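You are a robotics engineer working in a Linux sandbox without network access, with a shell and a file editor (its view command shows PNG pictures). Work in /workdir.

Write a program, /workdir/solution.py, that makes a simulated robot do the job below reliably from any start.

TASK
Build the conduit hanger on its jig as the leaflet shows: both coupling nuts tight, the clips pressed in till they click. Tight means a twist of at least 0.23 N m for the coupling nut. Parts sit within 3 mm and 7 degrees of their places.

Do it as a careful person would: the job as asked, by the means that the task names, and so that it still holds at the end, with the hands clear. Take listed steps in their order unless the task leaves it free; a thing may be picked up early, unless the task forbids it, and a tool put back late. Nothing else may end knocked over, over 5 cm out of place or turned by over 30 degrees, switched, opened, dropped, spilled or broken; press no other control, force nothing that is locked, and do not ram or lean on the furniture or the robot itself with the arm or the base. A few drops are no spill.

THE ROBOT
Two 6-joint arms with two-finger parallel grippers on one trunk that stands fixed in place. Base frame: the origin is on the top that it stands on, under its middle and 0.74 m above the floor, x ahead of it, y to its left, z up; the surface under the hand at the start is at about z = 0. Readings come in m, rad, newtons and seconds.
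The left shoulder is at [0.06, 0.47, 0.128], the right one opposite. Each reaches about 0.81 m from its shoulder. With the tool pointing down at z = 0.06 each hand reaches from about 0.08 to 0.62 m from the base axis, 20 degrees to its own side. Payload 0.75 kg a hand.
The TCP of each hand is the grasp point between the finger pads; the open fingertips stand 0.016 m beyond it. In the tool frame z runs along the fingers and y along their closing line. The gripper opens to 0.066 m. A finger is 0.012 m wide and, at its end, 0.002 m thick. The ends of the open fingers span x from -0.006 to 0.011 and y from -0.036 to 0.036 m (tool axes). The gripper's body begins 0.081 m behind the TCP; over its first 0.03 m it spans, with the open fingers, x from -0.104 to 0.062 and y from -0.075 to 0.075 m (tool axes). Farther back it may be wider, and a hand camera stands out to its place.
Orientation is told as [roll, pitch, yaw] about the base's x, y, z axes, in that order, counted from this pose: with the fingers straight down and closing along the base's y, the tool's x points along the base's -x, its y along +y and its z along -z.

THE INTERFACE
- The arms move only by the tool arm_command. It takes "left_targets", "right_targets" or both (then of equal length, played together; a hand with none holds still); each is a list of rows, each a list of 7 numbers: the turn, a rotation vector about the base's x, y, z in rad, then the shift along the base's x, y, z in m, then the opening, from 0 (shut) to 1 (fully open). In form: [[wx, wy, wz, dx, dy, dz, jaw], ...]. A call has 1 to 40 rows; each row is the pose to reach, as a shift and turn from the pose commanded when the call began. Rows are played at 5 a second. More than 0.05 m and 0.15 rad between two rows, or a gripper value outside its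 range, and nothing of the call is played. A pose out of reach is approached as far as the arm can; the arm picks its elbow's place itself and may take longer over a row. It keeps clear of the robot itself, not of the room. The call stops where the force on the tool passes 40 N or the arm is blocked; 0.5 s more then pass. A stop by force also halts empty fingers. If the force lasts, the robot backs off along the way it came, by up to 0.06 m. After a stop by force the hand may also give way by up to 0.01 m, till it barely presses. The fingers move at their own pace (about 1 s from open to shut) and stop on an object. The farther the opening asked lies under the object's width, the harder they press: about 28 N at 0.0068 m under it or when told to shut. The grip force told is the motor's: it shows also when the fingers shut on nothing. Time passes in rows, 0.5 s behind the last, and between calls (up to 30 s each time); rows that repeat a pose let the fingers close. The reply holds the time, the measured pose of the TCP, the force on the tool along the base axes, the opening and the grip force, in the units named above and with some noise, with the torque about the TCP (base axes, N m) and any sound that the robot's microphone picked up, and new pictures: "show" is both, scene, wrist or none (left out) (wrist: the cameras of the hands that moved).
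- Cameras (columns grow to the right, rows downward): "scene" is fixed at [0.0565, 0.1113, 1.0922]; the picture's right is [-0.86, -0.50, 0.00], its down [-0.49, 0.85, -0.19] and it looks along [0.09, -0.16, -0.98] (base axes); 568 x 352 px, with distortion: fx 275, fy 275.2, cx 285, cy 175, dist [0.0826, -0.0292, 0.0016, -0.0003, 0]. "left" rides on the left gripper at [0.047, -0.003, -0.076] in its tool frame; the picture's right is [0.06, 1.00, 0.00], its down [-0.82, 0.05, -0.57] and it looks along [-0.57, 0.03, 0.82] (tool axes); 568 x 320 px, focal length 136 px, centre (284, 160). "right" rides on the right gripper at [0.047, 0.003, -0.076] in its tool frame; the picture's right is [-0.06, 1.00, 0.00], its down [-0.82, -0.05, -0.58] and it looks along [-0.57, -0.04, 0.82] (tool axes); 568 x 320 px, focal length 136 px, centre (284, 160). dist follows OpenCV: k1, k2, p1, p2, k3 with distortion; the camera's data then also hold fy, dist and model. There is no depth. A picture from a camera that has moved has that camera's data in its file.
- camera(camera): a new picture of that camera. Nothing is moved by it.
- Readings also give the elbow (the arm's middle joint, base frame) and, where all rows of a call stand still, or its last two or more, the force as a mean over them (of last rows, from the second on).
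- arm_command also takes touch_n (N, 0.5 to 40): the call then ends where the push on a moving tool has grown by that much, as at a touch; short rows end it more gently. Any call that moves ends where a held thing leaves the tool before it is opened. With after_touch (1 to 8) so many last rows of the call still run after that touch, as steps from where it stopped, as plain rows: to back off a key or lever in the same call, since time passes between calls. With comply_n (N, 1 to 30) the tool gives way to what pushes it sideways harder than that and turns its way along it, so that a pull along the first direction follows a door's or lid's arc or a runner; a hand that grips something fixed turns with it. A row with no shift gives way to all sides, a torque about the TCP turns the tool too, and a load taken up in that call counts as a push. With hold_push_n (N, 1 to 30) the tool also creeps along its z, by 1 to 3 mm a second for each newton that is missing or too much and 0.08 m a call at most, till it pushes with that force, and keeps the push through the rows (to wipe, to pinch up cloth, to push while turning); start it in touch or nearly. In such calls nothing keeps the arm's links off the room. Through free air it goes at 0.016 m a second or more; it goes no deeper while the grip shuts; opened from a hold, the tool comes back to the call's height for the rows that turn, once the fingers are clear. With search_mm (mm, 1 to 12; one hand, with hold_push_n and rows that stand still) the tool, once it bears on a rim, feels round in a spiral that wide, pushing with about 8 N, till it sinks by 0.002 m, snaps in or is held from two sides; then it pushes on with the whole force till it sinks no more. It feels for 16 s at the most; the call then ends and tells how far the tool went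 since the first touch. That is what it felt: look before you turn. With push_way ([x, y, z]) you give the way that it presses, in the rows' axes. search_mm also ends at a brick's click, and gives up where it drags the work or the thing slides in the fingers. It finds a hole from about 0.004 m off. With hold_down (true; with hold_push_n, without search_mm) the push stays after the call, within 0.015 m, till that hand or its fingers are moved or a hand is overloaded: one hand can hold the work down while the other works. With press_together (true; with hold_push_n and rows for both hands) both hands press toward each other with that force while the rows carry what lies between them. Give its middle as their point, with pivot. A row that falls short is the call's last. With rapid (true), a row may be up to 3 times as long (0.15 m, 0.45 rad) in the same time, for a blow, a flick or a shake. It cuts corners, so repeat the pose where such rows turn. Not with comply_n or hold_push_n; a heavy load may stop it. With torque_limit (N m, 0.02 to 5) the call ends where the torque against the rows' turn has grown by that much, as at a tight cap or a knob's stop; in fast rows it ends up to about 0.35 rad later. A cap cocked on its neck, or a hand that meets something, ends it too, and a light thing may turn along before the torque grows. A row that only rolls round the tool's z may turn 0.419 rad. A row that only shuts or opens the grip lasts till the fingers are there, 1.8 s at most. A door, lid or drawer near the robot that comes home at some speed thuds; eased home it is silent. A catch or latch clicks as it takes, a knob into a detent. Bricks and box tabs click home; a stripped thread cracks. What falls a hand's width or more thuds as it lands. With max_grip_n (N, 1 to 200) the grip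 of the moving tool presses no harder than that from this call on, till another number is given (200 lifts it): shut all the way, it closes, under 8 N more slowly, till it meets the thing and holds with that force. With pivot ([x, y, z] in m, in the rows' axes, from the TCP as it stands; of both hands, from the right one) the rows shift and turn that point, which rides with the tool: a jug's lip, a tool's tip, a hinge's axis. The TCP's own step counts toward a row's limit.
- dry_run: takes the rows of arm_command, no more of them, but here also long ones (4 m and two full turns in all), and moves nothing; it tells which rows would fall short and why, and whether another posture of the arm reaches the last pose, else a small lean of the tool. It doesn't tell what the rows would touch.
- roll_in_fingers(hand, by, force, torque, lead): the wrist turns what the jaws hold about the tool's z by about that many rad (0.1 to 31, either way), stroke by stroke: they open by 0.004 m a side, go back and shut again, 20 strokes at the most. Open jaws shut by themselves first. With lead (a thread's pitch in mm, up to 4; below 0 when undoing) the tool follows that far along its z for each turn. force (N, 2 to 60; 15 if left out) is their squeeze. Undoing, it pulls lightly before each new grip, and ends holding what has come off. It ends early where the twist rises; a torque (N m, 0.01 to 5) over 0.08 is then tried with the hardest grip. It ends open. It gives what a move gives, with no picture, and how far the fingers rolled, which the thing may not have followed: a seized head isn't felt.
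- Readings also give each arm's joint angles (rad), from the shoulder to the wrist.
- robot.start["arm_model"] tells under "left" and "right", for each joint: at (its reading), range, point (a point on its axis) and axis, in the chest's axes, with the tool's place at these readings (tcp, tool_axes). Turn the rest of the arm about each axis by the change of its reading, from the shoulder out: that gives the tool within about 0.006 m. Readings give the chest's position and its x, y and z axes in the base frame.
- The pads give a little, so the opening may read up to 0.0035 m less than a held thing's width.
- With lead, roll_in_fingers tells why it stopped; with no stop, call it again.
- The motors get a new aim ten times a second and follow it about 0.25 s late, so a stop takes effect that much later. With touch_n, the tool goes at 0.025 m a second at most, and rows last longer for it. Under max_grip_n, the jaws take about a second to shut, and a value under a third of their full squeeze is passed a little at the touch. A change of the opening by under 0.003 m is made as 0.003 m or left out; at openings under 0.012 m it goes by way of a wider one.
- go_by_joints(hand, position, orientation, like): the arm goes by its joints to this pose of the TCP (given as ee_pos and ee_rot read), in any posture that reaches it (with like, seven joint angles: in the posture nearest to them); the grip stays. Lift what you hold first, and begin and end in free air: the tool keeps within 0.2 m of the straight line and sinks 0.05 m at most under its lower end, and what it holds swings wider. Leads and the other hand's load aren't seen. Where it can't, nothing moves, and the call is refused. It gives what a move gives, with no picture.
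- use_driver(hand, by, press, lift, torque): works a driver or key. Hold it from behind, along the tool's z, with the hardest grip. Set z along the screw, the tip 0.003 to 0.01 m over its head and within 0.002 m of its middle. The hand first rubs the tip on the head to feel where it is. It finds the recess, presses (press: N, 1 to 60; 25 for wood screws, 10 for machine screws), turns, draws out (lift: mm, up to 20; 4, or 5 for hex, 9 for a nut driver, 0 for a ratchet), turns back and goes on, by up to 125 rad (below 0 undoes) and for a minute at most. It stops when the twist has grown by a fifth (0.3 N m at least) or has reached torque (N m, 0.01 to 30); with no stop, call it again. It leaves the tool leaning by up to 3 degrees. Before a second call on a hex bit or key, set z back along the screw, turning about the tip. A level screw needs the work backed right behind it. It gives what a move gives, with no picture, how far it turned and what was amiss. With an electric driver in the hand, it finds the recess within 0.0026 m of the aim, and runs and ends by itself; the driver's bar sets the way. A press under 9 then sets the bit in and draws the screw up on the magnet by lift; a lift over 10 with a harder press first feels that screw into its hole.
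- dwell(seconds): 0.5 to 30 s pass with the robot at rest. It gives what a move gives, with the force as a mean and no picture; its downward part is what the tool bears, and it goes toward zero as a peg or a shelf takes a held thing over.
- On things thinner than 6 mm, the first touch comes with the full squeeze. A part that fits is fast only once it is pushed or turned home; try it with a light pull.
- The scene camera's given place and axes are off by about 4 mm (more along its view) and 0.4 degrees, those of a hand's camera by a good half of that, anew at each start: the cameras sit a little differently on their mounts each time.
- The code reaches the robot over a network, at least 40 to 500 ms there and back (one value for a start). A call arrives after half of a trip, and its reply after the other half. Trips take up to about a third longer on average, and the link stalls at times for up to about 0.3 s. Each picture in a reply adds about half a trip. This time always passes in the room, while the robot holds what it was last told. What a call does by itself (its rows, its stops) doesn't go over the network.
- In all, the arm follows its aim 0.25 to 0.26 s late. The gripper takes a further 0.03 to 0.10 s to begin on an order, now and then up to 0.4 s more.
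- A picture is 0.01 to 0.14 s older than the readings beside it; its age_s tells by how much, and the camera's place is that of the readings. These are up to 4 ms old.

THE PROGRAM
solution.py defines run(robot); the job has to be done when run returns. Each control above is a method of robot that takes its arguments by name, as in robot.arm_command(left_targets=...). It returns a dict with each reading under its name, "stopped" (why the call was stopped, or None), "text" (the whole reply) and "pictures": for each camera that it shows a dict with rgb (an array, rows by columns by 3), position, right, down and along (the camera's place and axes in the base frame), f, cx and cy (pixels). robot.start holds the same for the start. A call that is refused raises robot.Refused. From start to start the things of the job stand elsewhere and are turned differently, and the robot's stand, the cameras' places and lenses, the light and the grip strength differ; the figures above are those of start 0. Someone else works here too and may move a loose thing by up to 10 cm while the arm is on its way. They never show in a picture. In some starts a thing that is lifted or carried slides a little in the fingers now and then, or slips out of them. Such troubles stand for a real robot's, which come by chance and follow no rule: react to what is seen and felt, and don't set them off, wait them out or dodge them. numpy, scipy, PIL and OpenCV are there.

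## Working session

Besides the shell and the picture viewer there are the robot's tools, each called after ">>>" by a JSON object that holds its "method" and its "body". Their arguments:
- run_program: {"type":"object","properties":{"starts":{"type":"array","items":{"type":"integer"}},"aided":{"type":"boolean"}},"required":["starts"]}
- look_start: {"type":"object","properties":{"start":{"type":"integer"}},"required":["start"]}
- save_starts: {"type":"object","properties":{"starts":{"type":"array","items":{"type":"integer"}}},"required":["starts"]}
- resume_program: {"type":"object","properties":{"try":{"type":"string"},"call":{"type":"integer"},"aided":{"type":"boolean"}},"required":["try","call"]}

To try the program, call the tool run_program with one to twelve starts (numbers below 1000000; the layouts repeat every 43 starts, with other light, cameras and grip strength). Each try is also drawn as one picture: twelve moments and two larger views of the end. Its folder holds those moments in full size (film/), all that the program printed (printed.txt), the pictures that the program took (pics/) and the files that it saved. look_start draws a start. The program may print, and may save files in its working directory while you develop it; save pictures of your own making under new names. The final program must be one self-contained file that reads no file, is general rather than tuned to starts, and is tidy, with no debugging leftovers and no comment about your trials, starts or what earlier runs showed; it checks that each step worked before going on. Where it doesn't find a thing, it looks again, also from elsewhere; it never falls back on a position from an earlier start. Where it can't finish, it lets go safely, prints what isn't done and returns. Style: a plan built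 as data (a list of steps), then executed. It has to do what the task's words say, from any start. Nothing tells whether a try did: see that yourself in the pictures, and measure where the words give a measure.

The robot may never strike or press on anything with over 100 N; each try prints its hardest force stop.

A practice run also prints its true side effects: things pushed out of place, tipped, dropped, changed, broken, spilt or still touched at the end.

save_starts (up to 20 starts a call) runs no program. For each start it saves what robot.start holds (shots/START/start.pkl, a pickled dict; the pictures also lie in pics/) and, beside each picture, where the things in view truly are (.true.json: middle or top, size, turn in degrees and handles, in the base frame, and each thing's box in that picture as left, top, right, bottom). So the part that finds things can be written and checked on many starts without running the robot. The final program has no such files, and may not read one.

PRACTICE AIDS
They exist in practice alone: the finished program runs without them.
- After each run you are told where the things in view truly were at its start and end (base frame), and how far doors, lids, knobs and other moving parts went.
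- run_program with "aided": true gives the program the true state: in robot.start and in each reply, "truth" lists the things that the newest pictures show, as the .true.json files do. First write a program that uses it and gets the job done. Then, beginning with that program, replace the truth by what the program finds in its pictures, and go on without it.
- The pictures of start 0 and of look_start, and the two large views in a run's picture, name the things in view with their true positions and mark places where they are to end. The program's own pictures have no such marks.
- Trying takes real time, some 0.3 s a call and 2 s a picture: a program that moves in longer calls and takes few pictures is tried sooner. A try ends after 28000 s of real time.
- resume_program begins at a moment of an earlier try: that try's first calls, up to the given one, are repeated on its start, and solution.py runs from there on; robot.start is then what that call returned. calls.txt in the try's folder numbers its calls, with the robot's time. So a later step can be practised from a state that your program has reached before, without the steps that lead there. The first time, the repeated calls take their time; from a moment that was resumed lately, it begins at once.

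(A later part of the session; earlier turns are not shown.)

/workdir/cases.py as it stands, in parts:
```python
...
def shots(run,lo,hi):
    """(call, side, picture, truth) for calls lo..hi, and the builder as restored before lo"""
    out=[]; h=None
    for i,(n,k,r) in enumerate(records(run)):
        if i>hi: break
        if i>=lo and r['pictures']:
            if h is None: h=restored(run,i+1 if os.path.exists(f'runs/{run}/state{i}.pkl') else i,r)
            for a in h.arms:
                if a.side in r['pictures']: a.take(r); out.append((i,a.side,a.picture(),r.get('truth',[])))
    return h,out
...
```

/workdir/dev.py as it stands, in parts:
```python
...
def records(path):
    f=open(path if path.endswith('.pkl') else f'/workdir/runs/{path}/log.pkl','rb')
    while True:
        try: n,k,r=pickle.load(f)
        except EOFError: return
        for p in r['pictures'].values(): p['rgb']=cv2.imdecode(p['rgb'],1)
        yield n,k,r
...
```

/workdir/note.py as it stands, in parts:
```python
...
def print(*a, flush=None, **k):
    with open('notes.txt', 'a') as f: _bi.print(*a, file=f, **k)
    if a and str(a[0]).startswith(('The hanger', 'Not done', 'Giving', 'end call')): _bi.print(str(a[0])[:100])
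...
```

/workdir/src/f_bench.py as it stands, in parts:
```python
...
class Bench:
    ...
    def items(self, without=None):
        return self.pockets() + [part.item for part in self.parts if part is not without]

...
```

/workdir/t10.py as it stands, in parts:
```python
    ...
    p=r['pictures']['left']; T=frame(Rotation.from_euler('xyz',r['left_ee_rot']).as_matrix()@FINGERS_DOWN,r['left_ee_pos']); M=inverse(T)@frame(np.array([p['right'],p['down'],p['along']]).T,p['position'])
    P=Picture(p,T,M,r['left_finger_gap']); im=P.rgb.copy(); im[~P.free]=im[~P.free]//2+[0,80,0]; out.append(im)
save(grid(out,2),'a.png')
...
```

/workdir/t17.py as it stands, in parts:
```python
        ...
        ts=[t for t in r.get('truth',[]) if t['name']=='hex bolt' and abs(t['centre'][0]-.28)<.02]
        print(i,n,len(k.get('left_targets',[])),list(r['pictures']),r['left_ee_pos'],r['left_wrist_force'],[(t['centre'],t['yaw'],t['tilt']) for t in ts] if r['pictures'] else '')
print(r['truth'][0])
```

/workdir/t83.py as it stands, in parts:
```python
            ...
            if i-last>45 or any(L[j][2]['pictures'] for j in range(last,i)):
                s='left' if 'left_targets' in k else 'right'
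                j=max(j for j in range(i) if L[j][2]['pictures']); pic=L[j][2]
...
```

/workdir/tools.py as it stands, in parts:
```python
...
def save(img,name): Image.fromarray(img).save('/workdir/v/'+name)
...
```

>>> {"method": "run_program", "body": {"starts": [123,125,126,127,128,129,130,131], "aided": true}}

```text
start 123: the program ran to its end; ended at 998 s after 374 calls; force stops 0; side effects: none; picture: runs/035_start123/film.png
truly, at the start (base frame, m): slotted strut middle [0.42, 0.215, 0.011], turned -87.0 degrees; hex bolt middle [0.293, 0.426, 0.024], turned 94.0 degrees; square washer middle [0.393, 0.482, 0.017], turned -89.0 degrees; saddle washer middle [0.503, 0.375, 0.008], turned -3.0 degrees; hex bolt middle [0.179, 0.271, 0.024], turned -133.0 degrees; square washer middle [0.394, 0.41, 0.017], turned -89.0 degrees; saddle washer middle [0.313, 0.528, 0.008], turned -179.0 degrees; coupling nut middle [0.408, -0.299, 0.009], turned -119.0 degrees; coupling nut middle [0.117, -0.177, 0.009], turned -131.0 degrees; small conduit clip middle [0.179, 0.184, 0.011], turned -85.0 degrees; large conduit clip middle [0.245, -0.18, 0.011], turned 172.0 degrees; large conduit clip middle [0.142, 0.029, 0.011], turned 24.0 degrees; small conduit clip middle [0.156, -0.298, 0.011], turned 170.0 degrees; washer holder middle [0.393, 0.446, 0.007], turned -89.0 degrees; clip holder middle [0.35, -0.15, 0.008], turned -90.0 degrees; spanner middle [0.436, -0.103, 0.005], turned -91.0 degrees
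truly, at the end (base frame, m): slotted strut middle [0.28, 0.149, 0.041], turned 90.0 degrees; hex bolt middle [0.28, 0.275, 0.042], turned -90.0 degrees; saddle washer middle [0.503, 0.375, 0.008], turned -3.0 degrees; hex bolt middle [0.28, 0.025, 0.042], turned 30.0 degrees; saddle washer middle [0.313, 0.528, 0.008], turned -179.0 degrees; coupling nut middle [0.408, -0.299, 0.009], turned -119.0 degrees; coupling nut middle [0.117, -0.177, 0.009], turned -131.0 degrees; small conduit clip middle [0.179, 0.184, 0.011], turned -85.0 degrees; large conduit clip middle [0.245, -0.179, 0.011], turned 178.0 degrees; large conduit clip middle [0.142, 0.029, 0.011], turned 24.0 degrees; small conduit clip middle [0.156, -0.298, 0.011], turned 170.0 degrees; washer holder middle [0.394, 0.446, 0.007], turned -89.0 degrees; clip holder middle [0.35, -0.15, 0.008], turned -90.0 degrees; spanner middle [0.436, -0.103, 0.005], turned -91.0 degrees; conduit hanger leaflet middle [0.615, 0.095, 0.133], turned -97.0 degrees
end call 374 t 998 cpu 143 MB 218

start 125: the program ran to its end; ended at 573 s after 206 calls; force stops 0; side effects: none; picture: runs/035_start125/film.png
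truly, at the start (base frame, m): slotted strut middle [0.401, 0.043, 0.011], turned -73.0 degrees; hex bolt middle [0.145, 0.086, 0.024], turned -157.0 degrees; square washer middle [0.362, 0.363, 0.017], turned -119.0 degrees; saddle washer middle [0.54, 0.386, 0.008], turned -100.0 degrees; hex bolt middle [0.261, 0.437, 0.024], turned -173.0 degrees; square washer middle [0.327, 0.3, 0.017], turned -119.0 degrees; saddle washer middle [0.094, 0.231, 0.008], turned 39.0 degrees; coupling nut middle [0.249, -0.303, 0.009], turned -12.0 degrees; coupling nut middle [0.106, -0.265, 0.009], turned -170.0 degrees; small conduit clip middle [0.188, -0.313, 0.011], turned 155.0 degrees; large conduit clip middle [0.173, -0.148, 0.011], turned -142.0 degrees; large conduit clip middle [0.402, -0.371, 0.015], turned 8.0 degrees; small conduit clip middle [0.426, -0.305, 0.018], turned -18.0 degrees; clip holder middle [0.35, -0.25, 0.008], turned -90.0 degrees; conduit hanger leaflet middle [0.598, 0.065, 0.133], turned -87.0 degrees; washer holder middle [0.345, 0.332, 0.007], turned -119.0 degrees
truly, at the end (base frame, m): slotted strut middle [0.279, 0.051, 0.041], turned -90.0 degrees; square washer middle [0.279, -0.074, 0.027], turned -90.0 degrees; saddle washer middle [0.54, 0.386, 0.008], turned -100.0 degrees; square washer middle [0.28, 0.176, 0.027], turned 90.0 degrees; saddle washer middle [0.094, 0.231, 0.008], turned 39.0 degrees; coupling nut middle [0.249, -0.303, 0.009], turned -12.0 degrees; coupling nut middle [0.106, -0.265, 0.009], turned -170.0 degrees; small conduit clip middle [0.188, -0.313, 0.011], turned 155.0 degrees; large conduit clip middle [0.173, -0.148, 0.011], turned -142.0 degrees; conduit hanger leaflet middle [0.598, 0.065, 0.133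], turned -87.0 degrees; washer holder middle [0.344, 0.332, 0.007], turned -119.0 degrees; clip holder middle [0.35, -0.25, 0.008], turned -90.0 degrees; spanner middle [0.453, -0.287, 0.005], turned -101.0 degrees
end call 206 t 572 cpu 89 MB 192

start 126: the program ran to its end; ended at 936 s after 342 calls; force stops 0; side effects: none; picture: runs/035_start126/film.png
truly, at the start (base frame, m): slotted strut middle [0.408, 0.0, 0.011], turned -93.0 degrees; hex bolt middle [0.184, 0.152, 0.024], turned 71.0 degrees; square washer middle [0.361, 0.274, 0.017], turned -74.0 degrees; saddle washer middle [0.308, 0.411, 0.008], turned -31.0 degrees; hex bolt middle [0.249, 0.444, 0.024], turned -41.0 degrees; square washer middle [0.381, 0.205, 0.017], turned -74.0 degrees; saddle washer middle [0.061, 0.184, 0.008], turned 141.0 degrees; coupling nut middle [0.203, -0.386, 0.009], turned -129.0 degrees; coupling nut middle [0.201, -0.314, 0.009], turned 101.0 degrees; small conduit clip middle [0.467, -0.245, 0.011], turned -84.0 degrees; large conduit clip middle [0.191, 0.001, 0.011], turned -138.0 degrees; large conduit clip middle [0.284, -0.262, 0.011], turned -10.0 degrees; small conduit clip middle [0.347, 0.068, 0.011], turned -7.0 degrees; washer holder middle [0.371, 0.239, 0.007], turned -74.0 degrees; conduit hanger leaflet middle [0.616, -0.05, 0.133], turned -92.0 degrees; clip holder middle [0.35, -0.3, 0.008], turned -90.0 degrees
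truly, at the end (base frame, m): slotted strut middle [0.408, 0.0, 0.011], turned -93.0 degrees; hex bolt middle [0.201, 0.151, 0.015], turned 138.0 degrees; square washer middle [0.361, 0.274, 0.017], turned -74.0 degrees; saddle washer middle [0.308, 0.411, 0.008], turned -31.0 degrees; hex bolt middle [0.28, -0.125, 0.042], turned 27.0 degrees; square washer middle [0.205, 0.15, 0.017], turned -12.0 degrees; saddle washer middle [0.061, 0.184, 0.008], turned 141.0 degrees; coupling nut middle [0.203, -0.386, 0.009], turned -129.0 degrees; coupling nut middle [0.201, -0.314, 0.009], turned 101.0 degrees; small conduit clip middle [0.467, -0.245, 0.011], turned -84.0 degrees; large conduit clip middle [0.191, 0.001, 0.011], turned -138.0 degrees; large conduit clip middle [0.284, -0.262, 0.011], turned -10.0 degrees; small conduit clip middle [0.354, 0.019, 0.011], turned -28.0 degrees; clip holder middle [0.35, -0.3, 0.008], turned -90.0 degrees; spanner middle [0.422, -0.326, 0.005], turned -82.0 degrees; washer holder middle [0.371, 0.239, 0.007], turned -74.0 degrees
Giving up: the bolt at -125 mm did not work out.
Not done: the bolt at -125 mm; the square washer at -125 mm; the square washer at +125 mm; the strut
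end call 342 t 936 cpu 200 MB 198

start 127: the program ran to its end; ended at 615 s after 221 calls; force stops 0; side effects: none; picture: runs/035_start127/film.png
truly, at the start (base frame, m): slotted strut middle [0.412, -0.023, 0.011], turned 78.0 degrees; hex bolt middle [0.191, 0.194, 0.024], turned -114.0 degrees; square washer middle [0.338, 0.267, 0.017], turned -85.0 degrees; saddle washer middle [0.407, 0.352, 0.008], turned 172.0 degrees; hex bolt middle [0.224, 0.337, 0.024], turned -23.0 degrees; square washer middle [0.344, 0.195, 0.017], turned -85.0 degrees; saddle washer middle [0.104, 0.206, 0.008], turned -39.0 degrees; coupling nut middle [0.413, -0.51, 0.009], turned 85.0 degrees; coupling nut middle [0.264, -0.302, 0.009], turned 125.0 degrees; small conduit clip middle [0.414, -0.294, 0.011], turned -47.0 degrees; large conduit clip middle [0.07, -0.077, 0.011], turned -120.0 degrees; large conduit clip middle [0.55, -0.341, 0.011], turned -35.0 degrees; small conduit clip middle [0.185, -0.21, 0.011], turned 56.0 degrees; washer holder middle [0.341, 0.231, 0.007], turned -85.0 degrees; clip holder middle [0.35, -0.35, 0.008], turned -90.0 degrees; spanner middle [0.489, -0.302, 0.005], turned -89.0 degrees
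truly, at the end (base frame, m): slotted strut middle [0.281, -0.051, 0.041], turned 90.0 degrees; hex bolt middle [0.28, 0.075, 0.042], turned -31.0 degrees; square washer middle [0.281, -0.175, 0.027], turned 0.0 degrees; saddle washer middle [0.407, 0.352, 0.008], turned 172.0 degrees; hex bolt middle [0.28, -0.175, 0.042], turned 30.0 degrees; saddle washer middle [0.104, 0.206, 0.008], turned -39.0 degrees; coupling nut middle [0.413, -0.51, 0.009], turned 85.0 degrees; coupling nut middle [0.264, -0.302, 0.009], turned 125.0 degrees; small conduit clip middle [0.414, -0.294, 0.011], turned -47.0 degrees; large conduit clip middle [0.07, -0.077, 0.011], turned -120.0 degrees; large conduit clip middle [0.55, -0.341, 0.011], turned -35.0 degrees; small conduit clip middle [0.185, -0.21, 0.011], turned 56.0 degrees; conduit hanger leaflet middle [0.64, -0.048, 0.133], turned -89.0 degrees; clip holder middle [0.35, -0.35, 0.008], turned -90.0 degrees; washer holder middle [0.341, 0.231, 0.007], turned -85.0 degrees; spanner middle [0.489, -0.302, 0.005], turned -89.0 degrees
end call 221 t 615 cpu 88 MB 274

start 128: the program ran to its end; ended at 593 s after 223 calls; force stops 0; side effects: none; picture: runs/035_start128/film.png
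truly, at the start (base frame, m): slotted strut middle [0.43, 0.147, 0.011], turned -73.0 degrees; hex bolt middle [0.572, 0.475, 0.024], turned 158.0 degrees; square washer middle [0.368, 0.485, 0.017], turned -75.0 degrees; saddle washer middle [0.185, 0.26, 0.008], turned -83.0 degrees; hex bolt middle [0.225, 0.422, 0.024], turned 77.0 degrees; square washer middle [0.387, 0.415, 0.017], turned -75.0 degrees; saddle washer middle [0.23, 0.486, 0.008], turned 44.0 degrees; coupling nut middle [0.269, -0.105, 0.009], turned 128.0 degrees; coupling nut middle [0.336, 0.052, 0.009], turned 3.0 degrees; small conduit clip middle [0.206, -0.221, 0.011], turned 12.0 degrees; large conduit clip middle [0.188, -0.124, 0.011], turned -156.0 degrees; large conduit clip middle [0.484, -0.094, 0.011], turned -40.0 degrees; small conduit clip middle [0.136, -0.261, 0.011], turned 157.0 degrees; washer holder middle [0.378, 0.45, 0.007], turned -75.0 degrees; spanner middle [0.447, -0.178, 0.005], turned -89.0 degrees; clip holder middle [0.35, -0.15, 0.008], turned -90.0 degrees
truly, at the end (base frame, m): slotted strut middle [0.281, 0.15, 0.041], turned 90.0 degrees; saddle washer middle [0.185, 0.26, 0.008], turned -83.0 degrees; hex bolt middle [0.28, 0.275, 0.042], turned 30.0 degrees; saddle washer middle [0.23, 0.486, 0.008], turned 44.0 degrees; coupling nut middle [0.269, -0.105, 0.009], turned 128.0 degrees; coupling nut middle [0.336, 0.052, 0.009], turned 3.0 degrees; small conduit clip middle [0.206, -0.221, 0.011], turned 12.0 degrees; large conduit clip middle [0.188, -0.124, 0.011], turned -156.0 degrees; large conduit clip middle [0.484, -0.094, 0.011], turned -40.0 degrees; small conduit clip middle [0.136, -0.261, 0.011], turned 157.0 degrees; washer holder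 middle [0.378, 0.45, 0.007], turned -75.0 degrees; conduit hanger leaflet middle [0.649, 0.101, 0.133], turned -92.0 degrees; clip holder middle [0.35, -0.15, 0.008], turned -90.0 degrees; spanner middle [0.447, -0.178, 0.005], turned -89.0 degrees
end call 223 t 593 cpu 105 MB 193

start 129: the program ran to its end; ended at 737 s after 268 calls; force stops 0; side effects: none; picture: runs/035_start129/film.png
truly, at the start (base frame, m): slotted strut middle [0.131, 0.088, 0.011], turned -98.0 degrees; hex bolt middle [0.309, 0.42, 0.024], turned 68.0 degrees; square washer middle [0.391, 0.319, 0.017], turned -112.0 degrees; saddle washer middle [0.262, 0.332, 0.008], turned 40.0 degrees; hex bolt middle [0.211, 0.431, 0.024], turned 157.0 degrees; square washer middle [0.364, 0.252, 0.017], turned -112.0 degrees; saddle washer middle [0.396, 0.126, 0.008], turned -161.0 degrees; coupling nut middle [0.269, -0.42, 0.009], turned -135.0 degrees; coupling nut middle [0.407, 0.057, 0.009], turned -84.0 degrees; small conduit clip middle [0.186, -0.386, 0.011], turned -65.0 degrees; large conduit clip middle [0.424, -0.301, 0.014], turned 132.0 degrees; large conduit clip middle [0.484, -0.204, 0.016], turned 31.0 degrees; small conduit clip middle [0.283, -0.204, 0.011], turned -102.0 degrees; clip holder middle [0.35, -0.25, 0.008], turned -90.0 degrees; washer holder middle [0.378, 0.286, 0.007], turned -112.0 degrees; spanner middle [0.459, -0.273, 0.005], turned -94.0 degrees
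truly, at the end (base frame, m): slotted strut middle [0.281, 0.049, 0.041], turned -90.0 degrees; hex bolt middle [0.28, -0.075, 0.042], turned -153.0 degrees; square washer middle [0.28, -0.075, 0.027], turned -90.0 degrees; saddle washer middle [0.262, 0.332, 0.008], turned 40.0 degrees; hex bolt middle [0.28, 0.175, 0.042], turned 149.0 degrees; square washer middle [0.281, 0.174, 0.027], turned 90.0 degrees; saddle washer middle [0.396, 0.126, 0.008], turned -161.0 degrees; coupling nut middle [0.269, -0.42, 0.009], turned -135.0 degrees; coupling nut middle [0.407, 0.057, 0.009], turned -84.0 degrees; small conduit clip middle [0.186, -0.386, 0.011], turned -65.0 degrees; large conduit clip middle [0.424, -0.301, 0.014], turned 132.0 degrees; large conduit clip middle [0.484, -0.204, 0.016], turned 31.0 degrees; small conduit clip middle [0.283, -0.204, 0.011], turned -102.0 degrees; washer holder middle [0.378, 0.282, 0.007], turned -112.0 degrees; conduit hanger leaflet middle [0.606, 0.087, 0.133], turned -93.0 degrees; clip holder middle [0.35, -0.25, 0.008], turned -90.0 degrees
end call 268 t 737 cpu 111 MB 191

start 130: the program ran to its end; ended at 802 s after 299 calls; force stops 0; side effects: none; picture: runs/035_start130/film.png
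truly, at the start (base frame, m): slotted strut middle [0.392, 0.167, 0.011], turned -101.0 degrees; hex bolt middle [0.193, 0.152, 0.024], turned 98.0 degrees; square washer middle [0.289, 0.442, 0.017], turned -89.0 degrees; saddle washer middle [0.18, 0.305, 0.008], turned 50.0 degrees; hex bolt middle [0.089, 0.132, 0.024], turned 72.0 degrees; square washer middle [0.29, 0.37, 0.017], turned -89.0 degrees; saddle washer middle [0.433, 0.37, 0.008], turned 24.0 degrees; coupling nut middle [0.104, -0.152, 0.009], turned 106.0 degrees; coupling nut middle [0.175, -0.173, 0.009], turned 63.0 degrees; small conduit clip middle [0.414, -0.196, 0.015], turned -118.0 degrees; large conduit clip middle [0.441, -0.247, 0.018], turned -102.0 degrees; large conduit clip middle [0.371, -0.359, 0.011], turned 92.0 degrees; small conduit clip middle [0.179, -0.066, 0.011], turned 122.0 degrees; clip holder middle [0.35, -0.2, 0.008], turned -90.0 degrees; spanner middle [0.439, -0.187, 0.005], turned -87.0 degrees; washer holder middle [0.29, 0.406, 0.007], turned -89.0 degrees
truly, at the end (base frame, m): slotted strut middle [0.28, 0.1, 0.041], turned -90.0 degrees; hex bolt middle [0.158, 0.161, 0.024], turned 30.0 degrees; square washer middle [0.28, 0.225, 0.027], turned 180.0 degrees; saddle washer middle [0.18, 0.305, 0.008], turned 50.0 degrees; hex bolt middle [0.28, -0.025, 0.042], turned 152.0 degrees; square washer middle [0.28, -0.025, 0.027], turned 90.0 degrees; saddle washer middle [0.433, 0.37, 0.008], turned 24.0 degrees; coupling nut middle [0.104, -0.152, 0.009], turned 106.0 degrees; coupling nut middle [0.175, -0.173, 0.009], turned 63.0 degrees; small conduit clip middle [0.414, -0.196, 0.015], turned -118.0 degrees; large conduit clip middle [0.441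, -0.247, 0.018], turned -102.0 degrees; large conduit clip middle [0.371, -0.359, 0.011], turned 92.0 degrees; small conduit clip middle [0.179, -0.066, 0.011], turned 122.0 degrees; washer holder middle [0.29, 0.406, 0.007], turned -89.0 degrees; conduit hanger leaflet middle [0.642, 0.063, 0.133], turned -108.0 degrees; clip holder middle [0.35, -0.2, 0.008], turned -90.0 degrees
end call 299 t 802 cpu 127 MB 206

start 131: the program ran to its end; ended at 655 s after 249 calls; force stops 0; side effects: none; picture: runs/035_start131/film.png
truly, at the start (base frame, m): slotted strut middle [0.387, 0.057, 0.011], turned -87.0 degrees; hex bolt middle [0.144, 0.038, 0.024], turned 9.0 degrees; square washer middle [0.3, 0.43, 0.017], turned -87.0 degrees; saddle washer middle [0.578, 0.294, 0.008], turned -106.0 degrees; hex bolt middle [0.126, 0.331, 0.024], turned 123.0 degrees; square washer middle [0.304, 0.358, 0.017], turned -87.0 degrees; saddle washer middle [0.2, 0.33, 0.008], turned 152.0 degrees; coupling nut middle [0.249, -0.363, 0.009], turned 165.0 degrees; coupling nut middle [0.178, -0.01, 0.009], turned 68.0 degrees; small conduit clip middle [0.184, -0.259, 0.011], turned 75.0 degrees; large conduit clip middle [0.422, -0.4, 0.011], turned -94.0 degrees; large conduit clip middle [0.208, -0.17, 0.011], turned -46.0 degrees; small conduit clip middle [0.269, -0.425, 0.011], turned -101.0 degrees; clip holder middle [0.35, -0.25, 0.008], turned -90.0 degrees; spanner middle [0.431, -0.227, 0.005], turned -92.0 degrees; conduit hanger leaflet middle [0.623, -0.059, 0.133], turned -99.0 degrees
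truly, at the end (base frame, m): slotted strut middle [0.281, 0.051, 0.041], turned -90.0 degrees; hex bolt middle [0.28, 0.175, 0.042], turned -30.0 degrees; square washer middle [0.28, -0.074, 0.027], turned 90.0 degrees; saddle washer middle [0.578, 0.294, 0.008], turned -106.0 degrees; hex bolt middle [0.28, -0.075, 0.042], turned -28.0 degrees; square washer middle [0.28, 0.176, 0.027], turned 90.0 degrees; saddle washer middle [0.2, 0.33, 0.008], turned 152.0 degrees; coupling nut middle [0.249, -0.363, 0.009], turned 165.0 degrees; coupling nut middle [0.178, -0.01, 0.009], turned 68.0 degrees; small conduit clip middle [0.184, -0.259, 0.011], turned 75.0 degrees; large conduit clip middle [0.422, -0.4, 0.011], turned -94.0 degrees; large conduit clip middle [0.208, -0.17, 0.011], turned -46.0 degrees; washer holder middle [0.302, 0.394, 0.007], turned -87.0 degrees; conduit hanger leaflet middle [0.623, -0.059, 0.133], turned -99.0 degrees; spanner middle [0.431, -0.227, 0.005], turned -92.0 degrees; clip holder middle [0.35, -0.25, 0.008], turned -90.0 degrees
end call 249 t 655 cpu 100 MB 195
```

```bash
cd /workdir; python summ.py 035 | cut -c1-170 | uniq -f1; for s in 130 126; do echo "#### $s"; sed -n '/CHAOS bolt/,$p' runs/035_start$s/notes.txt | grep -v '^$' | awk '/spot/{ if ($3+0>0.55 || $4+0>0.55) print; next} {print}' | cut -c1-190 | head -44; done
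```

```text
035_start123 FAILED N 28 ['end call 374 t 998 cpu 143 MB 218'] aside0
   0:L 0:LR 0: 0:L 1:(s0.02) 1:RR 2:L 3:L 4:L 4:Lx10(s0.63) 4: 2:L 2: 2:L 4:L 5:
   0@41 {#49 CHAOS bolt at [259 269 73] jig [-119 -22] gap 0.0}
   0@41 T forced drop.
   0@51 T the bolt has moved.
   1@92 T no bolt lies where one was seen.
   4@188 {#197 CHAOS strut at [339 168 131] jig [-17 59] gap 0.0}
   4@188 T forced drop.
   4@199 T the strut would not go in.
   2@300 {#308 stopped in row 15 (left hand): the held thing left the tool; the commanded pose is now the measured one}
   2@300 T stopped in row 15 (left hand): the held thing left the tool; the commanded pose is now the measured one.
035_start125 FAILED N 32 ['end call 206 t 572 cpu 89 MB 192'] aside0
   0:L 0:L 1:L 2:L 3:Lx2 4:L 4:R 5:
   0@41 {#51 CHAOS bolt at [286 170 92] jig [-120 6.2] gap 0.0}
   0@41 T forced drop.
   4@167 {#175 CHAOS strut at [341 36 131] jig [14 61] gap 0.0}
   4@167 T forced drop.
035_start126 FAILED N 28 ['end call 342 t 936 cpu 200 MB 198'] aside0
   0:L 0:LL 1:L 2:L 2: 2: 0: 0:(s0.05) 0:(s0.43) 0:(s0.45) 0:(s0.43) 0:(s0.45) 0:
   0@41 {#49 CHAOS bolt at [263 131 75] jig [-131 -17] gap 0.0}
   0@41 T forced drop.
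   2@109 {#125 stopped in row 4 (left hand): the held thing left the tool; the commanded pose is now the measured one}
   2@109 T stopped in row 4 (left hand): the held thing left the tool; the commanded pose is now the measured one.
   2@127 {#128 stopped in row 7 (left hand): the held thing left the tool; the commanded pose is now the measured one}
   2@127 T stopped in row 7 (left hand): the held thing left the tool; the commanded pose is now the measured one.
   0@139 T no bolt lies where one was seen.
   0@340 Giving up: the bolt at -125 mm did not work out.
   0@340 Not done: the bolt at -125 mm; the square washer at -125 mm; the square washer at +125 mm; the strut at +0 mm; the saddle washer a
035_start127 FAILED N 27 ['end call 221 t 615 cpu 88 MB 274'] aside0
   0:L 0: 0: 0:L 1:L 2:L 3:L 4:R 4:L 4: 4:L 5:
   0@41 {#49 CHAOS bolt at [255 104 79] jig [-154 -25] gap 8.5}
   0@41 T forced drop.
   0@51 T the bolt has slid in the fingers.
   4@157 {#168 heard: thud}
   4@157 {#169 CHAOS strut at [311 -43 128] jig [-7.1 31] gap 0.0}
   4@157 T forced drop.
   4@171 {#182 stopped in row 4 (left hand): the arm was blocked; the commanded pose is now the measured one}
   4@171 T stopped in row 4 (left hand): the arm was blocked; the commanded pose is now the measured one.
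   4@184 {#185 stopped in row 6 (left hand): the arm was blocked; the commanded pose is now the measured one}
   4@184 T stopped in row 6 (left hand): the arm was blocked; the commanded pose is now the measured one.
035_start128 FAILED N 33 ['end call 223 t 593 cpu 105 MB 193'] aside0
   0:L 0:LLL 1:L 2:L 3:L 4:L 4:(s0.40) 4: 4:L(s0.66) 5:
   0@41 {#51 CHAOS bolt at [279 269 73] jig [-119 -0.8] gap 0.0}
   0@41 T forced drop.
   4@172 {#181 CHAOS strut at [324 140 132] jig [9.7 44] gap 0.0}
   4@172 T forced drop.
   4@183 T no strut lies where one was seen.
035_start129 FAILED N 28 ['end call 268 t 737 cpu 111 MB 191'] aside0
   0:L 0:L 0: 0:L 0:L 1:L 1:L 1: 1:LLRx3 2:L 3:L 4:L 4:L 5:
   0@41 {#50 CHAOS bolt at [282 172 70] jig [-122 3.1] gap 0.0}
   0@41 T forced drop.
   0@52 {#61 stopped in row 5 (left hand): the force on the tool changed by as much as was asked; the commanded pose now lies on the row's
   0@52 T stopped in row 5 (left hand): the force on the tool changed by as much as was asked; the commanded pose now lies on the row's li
   0@63 {#68 stopped in row 5 (left hand): the force on the tool changed by as much as was asked; the commanded pose now lies on the row's
   0@63 T stopped in row 5 (left hand): the force on the tool changed by as much as was asked; the commanded pose now lies on the row's li
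   1@91 {#97 stopped in row 5 (left hand): the force on the tool changed by as much as was asked; the commanded pose now lies on the row's
   1@91 T stopped in row 5 (left hand): the force on the tool changed by as much as was asked; the commanded pose now lies on the row's li
   1@99 {#103 stopped in row 6 (left hand): the force on the tool changed by as much as was asked; the commanded pose now lies on the row'
   1@99 T stopped in row 6 (left hand): the force on the tool changed by as much as was asked; the commanded pose now lies on the row's li
   4@230 {#238 CHAOS strut at [128 90 132] jig [-40 -152] gap 0.0}
   4@230 T forced drop.
035_start130 FAILED N 26 ['end call 299 t 802 cpu 127 MB 206'] aside0
   0:L 0:L 1:L 1:R 1: 1:RRR(s0.57) 2:L 2:L 3:L 4:L 4:(s0.47) 4:L(s0.65) 5:
   0@41 {#50 CHAOS bolt at [277 227 72] jig [-126 -3.1] gap 0.0}
   0@41 T forced drop.
   1@73 {#80 stopped in row 19 (left hand): the held thing left the tool; the commanded pose is now the measured one}
   1@73 T stopped in row 19 (left hand): the held thing left the tool; the commanded pose is now the measured one.
   1@82 T it slipped out of the fingers.
   2@153 {#175 stopped in row 4 (left hand): the held thing left the tool; the commanded pose is now the measured one}
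   2@153 T stopped in row 4 (left hand): the held thing left the tool; the commanded pose is now the measured one.
   4@233 {#242 CHAOS strut at [317 116 129] jig [-15 37] gap 0.0}
   4@233 T forced drop.
   4@244 T no strut lies where one was seen.
035_start131 FAILED N 33 ['end call 249 t 655 cpu 100 MB 195'] aside0
   0:L 0:LLL 1:L 2:L 3:L 4:L 4:Rx2 5:
   0@41 {#50 CHAOS bolt at [283 171 72] jig [-122 3.3] gap 0.0}
   0@41 T forced drop.
   4@188 {#199 CHAOS strut at [369 58 129] jig [-8.2 89] gap 0.0}
   4@188 T forced drop.
#### 130
{#50 CHAOS bolt at [277 227 72] jig [-126 -3.1] gap 0.0} Trouble with the bolt at -125 mm: forced drop.
== step 0 bolt call 52 t 191 cpu 61
 spot bolt 1.29 0.00 [268 214 48]
 spot coupling nut 0.57 0.30 [-49 401 8.5]
 study bolt rest 0 1.45 [72 73 73] [0.0 0.0 -20 0.0 -0.0 -0.0] [268 215 48] [0.2 0.5 -0.1]
   truth [268 214  48] -67.0 0 mine [268 215 48]
 take left pitch -0 w 10 final 0.72 65 [-7.3 0.1 0.1 -0.1] short [-0.7 0.8 -0.4] push 3 gap 8.2 N 26
  held 0.54 0.54 0.54 #0 41 [-0.8 -3.0 6.3 -0.6 -0.1 -0.4] seat 0.49 221 [-0.2 -0.2 0.0 0.0]
  held 0.55 0.51 0.57 #0 41 [4.3 7.9 -35 -0.5 -0.0 -0.3] seat 0.42 190 [-0.1 -0.2 0.1 -0.0]
h0.5 lower -1.0 aimed -3.3 push 1>13 [-4.3 0.1 -0.4]
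   truth [280 225  42] -91.0 0 mine [280 226 42]
  sits 0.72 0.73 139 [1.8 2.8 -9.4 -0.1 -0.3 -0.1]
== step 1 bolt call 73 t 240 cpu 69
 study bolt rest 0 1.30 [62 54 54] [-0.9 -0.3 -13 0.0 0.0 0.2] [89 133 25] [0.0 0.4 0.7]
   truth [ 89 132  24] 72.0 0 mine [89 133 25]
 take left pitch -30 w 10 final 0.58 68 [-2.9 1.0 -0.7 -0.2] short [-0.2 -0.3 0.2] push 1 gap 8.2 N 26
{#80 stopped in row 19 (left hand): the held thing left the tool; the commanded pose is now the measured one} Trouble with the bolt at +125 mm: stopped in row 19 (left hand): the held thing 
== step 1 bolt call 82 t 264 cpu 71
 spot bolt 1.06 0.00 [286 -9.1 31]
 spot bolt 1.06 0.00 [286 -9.1 31]
 study bolt rest 1 1.02 [48 55 55] [1.7 -0.7 -6.1 0.1 0.1 0.2] [287 -9.0 31] [0.0 0.1 0.1]
   truth [287  -9  31] 152.0 79 mine [287 -9.0 31]
 take right pitch -7 w 51  0.45 97 [0.8 -0.4 0.4 -0.1] a2.3 short [-0.3 1.0 -0.8] push 2 gap 30.7 N 26
Trouble with the bolt at +125 mm: it slipped out of the fingers.
== step 1 bolt call 93 t 311 cpu 79
 spot bolt 0.96 0.00 [296 -12 31]
 spot coupling nut 0.59 0.00 [423 -120 8.2]
 spot bolt 0.98 0.00 [296 -12 31]
  sits 0.71 0.74 142 [-0.4 9.2 -14 -0.4 -0.3 -0.4]
== step 1 bolt call 99 t 334 cpu 85
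 study bolt rest 1 0.99 [53 56 56] [-1.0 -0.8 2.2 0.1 -0.1 -0.1] [296 -12 31] [0.1 -0.1 -0.8]
   truth [296 -13  31] 117.0 81 mine [296 -12 31]
 take right pitch -3 w 51  0.53 86 [-3.2 -0.0 -0.1 -0.1] short [0.0 -0.8 0.2] push 2 gap 21.6 N 26
  held 0.12 0.12 0.13 #0 41 [3.9 3.3 -2.8 -0.2 -0.0 -0.7] (-1 6) h0.7 lower -2.7 aimed -4.0 push 6>12 [-4.3 -0.3 -0.0]
  left 0.12 [-60 1.1 0.3 0.0]
   truth [ 203 -246    7] 66.0 95 mine [180 -240 7.0]
 study bolt rest 1 0.57 [20 28 26] [-33 -18 9.0 0.1 -0.2 -0.7] [194 -241 7.5] [14 -1.4 0.5]
   truth [ 203 -246    7] 66.0 95 mine [194 -241 7.7]
 take right pitch -33 w 10  0.26 94 [-40 1.2 -0.7 -0.1] a1.6 short [-0.2 -0.4 -0.5] push 2 gap 8.2 N 26
  held 0.21 0.21 0.25 #0 49 [11 6.2 3.2 0.2 -0.1 1.0] (3 7) h2.4 lower -5.4 aimed -5.3 push 1>2 [4.2 -2.6 -0.5]
  left 0.55 [15 -2.7 0.7 0.2]
   truth [ 193 -244   24] -178.0 0 mine [191 -241 24]
 take right pitch 0 w 10 final 0.64 81 [0.0 1.6 -2.7 -0.5] short [-0.8 0.1 -0.4] push 2 gap 8.2 N 26
  held 0.65 0.65 0.65 #0 45 [-1.9 -15 19 -0.1 -0.1 -0.1] seat 0.50 223 [0.1 -0.1 -0.2 -0.2]
#### 126
{#49 CHAOS bolt at [263 131 75] jig [-131 -17] gap 0.0} Trouble with the bolt at -125 mm: forced drop.
== step 0 bolt call 51 t 187 cpu 64
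 spot bolt 0.85 0.00 [218 104 7.5]
 spot bolt 0.83 0.00 [218 104 7.3]
 study bolt rest 1 0.89 [43 44 44] [-0.1 0.2 -1.9 0.1 -0.0 -0.1] [219 104 6.9] [0.7 0.0 -0.5]
   truth [219 103   7] -102.0 95 mine [219 104 7.0]
 take left pitch 0 w 51  0.42 91 [-1.3 -0.4 -0.1 0.3] short [0.2 0.3 -0.2] push 2 gap 48.0 N 28
  held 0.38 0.38 0.37 #0 72 [-16 63 9.8 -0.6 -0.0 0.8] (17 28) h0.3 lower -0.6 aimed -3.1 push 2>12 [1.4 -0.0 -0.8]
  left 0.35 [21 -0.0 -1.5 -0.0]
   truth [160 219   7] 30.0 95 mine [160 219 7.0]
 take left pitch 53 w 10 final 0.28 80 [-1.1 -1.0 0.4 0.2] short [-0.6 -0.2 -0.5] push 1 gap 8.0 N 28
  held 0.68 0.68 0.62 #0 28 [4.8 -1.7 -11 -0.6 -0.1 -0.5] seat 0.49 60 [-0.2 0.9 0.8 -0.4]
  held 0.63 0.61 0.68 #0 31 [21 -10 -30 -0.8 -0.1 -0.4] seat 0.46 87 [0.4 0.7 0.3 -0.2]
h1.8 h1.2 h0.3 lower -1.6 aimed -5.9 push 2>9 [5.2 -0.1 -0.8]
   truth [280 125  42] 29.0 0 mine [280 126 42]
  sits 0.51 0.54 143 [1.9 0.5 1.9 -0.8 -0.4 -0.5]
== step 1 bolt call 87 t 284 cpu 76
 study bolt rest 0 1.05 [43 44 44] [0.9 -0.6 -37 0.1 0.1 -0.5] [248 445 25] [0.7 -0.8 -0.7]
   truth [249 444  24] -41.0 0 mine [248 445 25]
 take left pitch -30 w 10 final 0.38 74 [-18 0.0 0.5 -0.2] short [0.9 0.9 -0.0] push 2 gap 8.3 N 28
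  held 0.43 0.43 0.45 #0 18 [-28 -0.9 51 -0.8 0.1 -1.4] (5 9) seat 0.63 138 [0.1 -0.3 1.0 -0.4]
  held 0.46 0.58 0.56 #0 17 [-46 -6.4 82 -1.2 0.1 -1.6] seat 0.67 153 [-0.4 -0.2 1.1 -0.5]
h1.0 h1.5 h0.8 h0.6 lower 0.9 aimed -6.8 push 1>4 [4.5 -0.2 -0.5]
   truth [ 280 -125   42] 27.0 0 mine [280 -124 41]
  sits 0.48 0.51 147 [-0.4 3.2 -6.2 -0.3 -0.2 1.0]
== step 2 square washer call 109 t 333 cpu 80
 study square washer rest 0 1.32 [47 47 47] [-0.7 0.3 0.2 -0.0 0.0 -0.0] [380 205 17] [-0.8 -0.9 0.3]
   truth [381 205  17] -74.0 0 mine [380 205 17]
 take left pitch -0 w 41 final 0.52 136 [2.2 0.4 0.5 0.1] short [-0.2 -0.3 0.0] push 2 gap 40.6 N 28
  held 0.44 0.44 0.44 #0 158 [1.6 -13 1.3 -0.3 -0.2 0.9] (29 30) seat 0.45 164 [-0.0 -0.0 0.1 -0.2]
  held 0.45 0.44 0.45 #0 160 [1.2 -28 -0.8 0.1 -0.2 0.7] (30 30) seat 0.39 142 [-0.0 0.0 0.3 -0.1]
h0.6 {#125 stopped in row 4 (left hand): the held thing left the tool; the commanded pose is now the measured one} Trouble with the square washer at -125 mm: stopped in row 4 (left hand): th
== step 2 square washer call 127 t 372 cpu 85
{#128 stopped in row 7 (left hand): the held thing left the tool; the commanded pose is now the measured one} Trouble with the square washer at -125 mm: stopped in row 7 (left hand): the hel
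== step 2 square washer call 130 t 377 cpu 85
  sits 0.13 0.14 153 [-0.2 -2.8 -2.5 -0.9 -0.3 -0.3]
Displaced: the bolt at -125 mm.
  sits 0.50 0.52 166 [-0.4 2.1 -12 -0.4 0.9 0.4]
== step 0 bolt call 137 t 396 cpu 88
  sits 0.50 0.50 145 [-0.7 1.1 -12 -0.4 0.8 0.4]
== step 0 bolt call 139 t 401 cpu 88
 study coupling nut rest 1 0.05 [26 24 24] [-0.2 -0.1 -3.4 -0.4 -0.0 -1.0] [266 131 26] [-13 6.2 -15]
 spot square washer 0.58 0.00 [205 150 17]
Trouble with the bolt at -125 mm: no bolt lies where one was seen.
```

```bash
cd /workdir; for s in 130; do echo "#### $s"; sed -n '/== step 2/,$p' runs/035_start$s/notes.txt | grep -v '^$' | awk '/spot/{ if ($3+0>0.55 || $4+0>0.55) print; next} {print}' | cut -c1-170 | head -26; done;  sed -n '/call 139/,$p' runs/035_start126/notes.txt | grep -v '^$' | awk '/spot/{ if (/bolt|square/ && ($3+0>0.55 || $4+0>0.55)) print; next} {print}' | cut -c1-150 | head -22; python - <<'E'
from cases import *
ims=[]
for run,cs in (('035_start126',[119,120,125,126,127,128,129,131,141]),('035_start130',[169,170,175,176,177,178,179,180,181])):
    for i,(n,k,r) in enumerate(records(run)):
        if i>max(cs): break
        if i>=min(cs):
            print(i,n,r['left_ee_pos'],r['left_finger_gap'],r['left_wrist_force'],str(r['stopped'])[:50],r.get('heard'),len(k.get('left_targets',[])))
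            for c,p in r['pictures'].items():
                im=p['rgb'][:220,154:414].copy(); cv2.putText(im,'%s %d'%(run[-3:],i),(2,14),0,.5,(255,255,0),1); ims.append(im)
while len(ims)%6: ims.append(0*ims[0])
save(np.vstack([np.hstack(ims[i:i+6]) for i in range(0,len(ims),6)]),'a.png')
E
```

```text
#### 130
== step 2 square washer call 153 t 466 cpu 95
 study square washer rest 0 1.40 [59 61 61] [-1.3 -2.6 0.5 0.0 -0.0 0.0] [290 370 17] [-0.4 -0.4 -0.0]
   truth [290 370  17] -89.0 0 mine [290 370 17]
 take left pitch 0 w 41 final 0.55 133 [-8.1 0.2 -0.1 -0.2] short [0.0 -0.2 -0.2] push 2 gap 40.3 N 26
  held 0.72 0.72 0.73 #0 153 [0.3 8.1 -5.7 -0.3 -0.2 -0.4] seat 0.46 171 [-0.2 0.0 0.1 -0.0]
  held 0.71 0.70 0.70 #0 153 [0.6 9.6 -7.3 -0.3 -0.2 -0.5] seat 0.51 159 [-0.3 -0.2 0.2 -0.1]
h0.7 h0.5 {#175 stopped in row 4 (left hand): the held thing left the tool; the commanded pose is now the measured one} Trouble with the square washer at -125 mm: stopped
== step 2 square washer call 177 t 516 cpu 97
  held 0.40 0.45 0.44 #0 102 [-1.7 -20 5.6 -1.6 0.3 2.6] (25 33) h0.2 lower 7.1 aimed 2.1 push 15>26 [-2.9 0.6 -1.7]
  left 0.37 [40 0.5 0.9 0.4]
   truth [159 159   9] -58.0 0 mine [160 161 3.4]
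 study square washer rest 0 1.45 [62 62 62] [0.3 -0.5 0.5 0.0 -0.0 -0.0] [290 443 17] [-0.2 -0.3 -0.0]
   truth [289 442  17] -89.0 0 mine [290 443 17]
 take left pitch 0 w 41 final 0.56 133 [0.1 0.1 -0.1 -0.2] short [-0.1 -0.2 -0.5] push 2 gap 40.3 N 26
  held 0.74 0.74 0.73 #0 154 [-0.6 11 -1.2 0.0 -0.1 -0.5] seat 0.44 164 [-0.1 0.1 0.3 -0.1]
  held 0.71 0.71 0.72 #0 154 [-1.3 15 -1.1 0.1 -0.2 -0.6] seat 0.47 160 [-0.1 -0.1 0.2 -0.1]
h0.7 h0.4 lower -1.9 aimed -4.4 push 2>13 [-6.8 -0.0 -0.3]
   truth [280 225  27] 180.0 0 mine [280 226 27]
  sits 0.65 0.65 267 [-0.7 -1.3 -9.1 0.3 -0.4 -0.1]
== step 3 square washer call 211 t 588 cpu 102
 take left pitch 0 w 41 final 0.41 136 [-13 -0.0 -0.1 1.5] short [-0.5 -0.9 -0.1] push 2 gap 40.3 N 26
  held 0.62 0.62 0.63 #0 158 [-0.4 12 -2.2 1.5 -0.2 -4.1] seat 0.36 163 [-0.0 0.3 -0.0 -0.0]
  held 0.62 0.62 0.62 #0 159 [0.5 14 -1.9 1.6 -0.3 -4.0] seat 0.33 157 [-0.3 0.3 0.0 0.1]
h0.6 lower 1.7 aimed -0.8 push 1>12 [-2.7 0.3 0.7]
   truth [280 -25  27] 90.0 0 mine [280 -24 27]
  sits 0.70 0.72 240 [-3.1 -2.8 3.4 0.2 0.6 0.2]
== step 0 bolt call 139 t 401 cpu 88
 study coupling nut rest 1 0.05 [26 24 24] [-0.2 -0.1 -3.4 -0.4 -0.0 -1.0] [266 131 26] [-13 6.2 -15]
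 spot square washer 0.58 0.00 [205 150 17]
Trouble with the bolt at -125 mm: no bolt lies where one was seen.
== step 0 bolt call 144 t 417 cpu 92
 spot square washer 1.18 0.00 [360 274 18]
 spot square washer 1.10 0.00 [361 275 18]
 spot square washer 0.59 0.00 [208 150 17]
 spot bolt 0.73 0.00 [381 134 24]
 spot bolt 0.65 0.00 [212 150 24]
 study bolt rest 0 0.43 [10 12 12] [0.4 0.3 -4.9 0.1 -0.0 -0.4] [383 136 23] [1.5 2.2 -0.4]
 spot bolt 0.57 0.00 [383 134 24]
Trouble with the bolt at -125 mm: no bolt lies where one was seen.
== step 0 bolt call 215 t 608 cpu 140
 spot bolt 0.75 0.00 [381 136 24]
 study bolt rest 0 0.45 [11 13 13] [-0.5 0.5 -5.8 0.1 0.1 -0.2] [383 137 24] [2.1 0.5 -0.3]
Trouble with the bolt at -125 mm: no bolt lies where one was seen.
== step 0 bolt call 242 t 678 cpu 152
 spot square washer 1.18 0.00 [360 274 18]
 spot square washer 1.11 0.00 [361 275 17]
 spot square washer 0.57 0.00 [208 149 17]
 spot bolt 0.67 0.00 [382 135 24]
119 arm_command [0.2835, 0.1222, 0.0849] 0.0403 [0.7, -0.6, 1.7] None None 4
120 arm_command [0.2834, 0.1219, 0.0823] 0.0403 [1.2, -0.3, 1.6] None None 4
121 arm_command [0.2834, 0.122, 0.08] 0.0403 [0.1, -0.1, 1.3] None None 4
122 arm_command [0.2833, 0.122, 0.0779] 0.0403 [0.3, -0.9, 1.1] None None 4
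123 arm_command [0.2835, 0.1217, 0.0742] 0.0403 [0.4, -1.4, 1.8] None None 4
124 arm_command [0.2834, 0.1221, 0.0682] 0.0403 [0.8, 0.0, 1.0] None None 4
125 arm_command [0.2838, 0.1216, 0.0623] 0.0083 [-0.5, 1.4, 0.4] stopped in row 4 (left hand): the held thing left  None 4
126 arm_command [0.2853, 0.1188, 0.084] 0.0083 [0.5, -1.7, -2.7] None None 2
127 go_by_joints [0.2858, 0.1184, 0.0845] 0.0083 [0.3, -0.8, -1.8] None None 0
128 arm_command [0.1881, 0.1894, 0.1031] 0.0 [-0.5, -0.5, -0.5] stopped in row 7 (left hand): the held thing left  None 13
129 arm_command [0.1896, 0.1867, 0.1228] 0.0 [0.7, -1.0, -3.4] None None 2
130 go_by_joints [0.1895, 0.1864, 0.1233] 0.0 [1.2, -1.7, 0.2] None None 0
131 arm_command [0.2046, 0.1778, 0.1638] 0.0659 [-1.6, 3.8, -2.1] None None 4
132 arm_command [0.3112, 0.1894, 0.1042] 0.0659 [-5.5, 3.5, -0.7] None None 10
133 arm_command [0.235, 0.3567, 0.1045] 0.0659 [4.0, -0.1, -0.6] None None 8
134 arm_command [0.3246, 0.1484, 0.0865] 0.0659 [-2.4, 2.8, -0.3] None None 10
135 arm_command [0.2821, 0.1206, 0.1135] 0.0659 [1.8, -4.4, -0.4] None None 9
136 arm_command [0.2774, -0.0774, 0.0898] 0.0659 [-2.6, 6.0, 0.1] None None 13
137 arm_command [0.3461, -0.0617, 0.0654] 0.0659 [3.4, -5.8, -1.7] None None 6
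138 arm_command [0.2778, -0.0772, 0.0886] 0.0659 [-3.3, 7.1, -0.8] None None 6
139 arm_command [0.3464, -0.0624, 0.0658] 0.0659 [3.7, -6.4, -0.9] None None 6
140 arm_command [0.3053, 0.1681, 0.0879] 0.0659 [0.7, -0.5, 2.5] None None 14
141 arm_command [0.2819, 0.124, 0.1136] 0.0659 [-1.6, 4.8, -1.6] None None 9
169 arm_command [0.2786, 0.2217, 0.0749] 0.0403 [0.7, -0.7, 1.2] None None 4
170 arm_command [0.2788, 0.2216, 0.0685] 0.0403 [1.4, -0.5, 1.2] None None 4
171 arm_command [0.2789, 0.2218, 0.0615] 0.0403 [-0.5, -0.6, 1.3] None None 4
172 arm_command [0.2788, 0.2218, 0.0546] 0.0403 [-0.7, -1.4, 1.8] None None 4
173 arm_command [0.2791, 0.2218, 0.0517] 0.0403 [0.2, -0.7, 1.2] None None 4
174 arm_command [0.2787, 0.2221, 0.0489] 0.0403 [0.5, 0.6, 1.6] None None 4
175 arm_command [0.2789, 0.2216, 0.0476] 0.0082 [0.0, 0.2, 4.0] stopped in row 4 (left hand): the held thing left  None 4
176 arm_command [0.2806, 0.2198, 0.0678] 0.0082 [0.3, 0.0, -4.3] None None 2
177 go_by_joints [0.2807, 0.2197, 0.068] 0.0082 [1.7, -1.9, 0.1] None None 0
178 arm_command [0.1607, 0.1618, 0.0397] 0.0082 [1.2, -0.8, 1.1] None None 25
179 arm_command [0.1606, 0.1601, 0.0296] 0.0082 [-1.1, 1.0, 14.8] None None 6
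180 arm_command [0.1609, 0.1593, 0.0298] 0.0082 [-0.8, 3.6, 19.0] None None 4
181 arm_command [0.1613, 0.1585, 0.0296] 0.0082 [-1.8, 4.7, 26.1] None None 4
```

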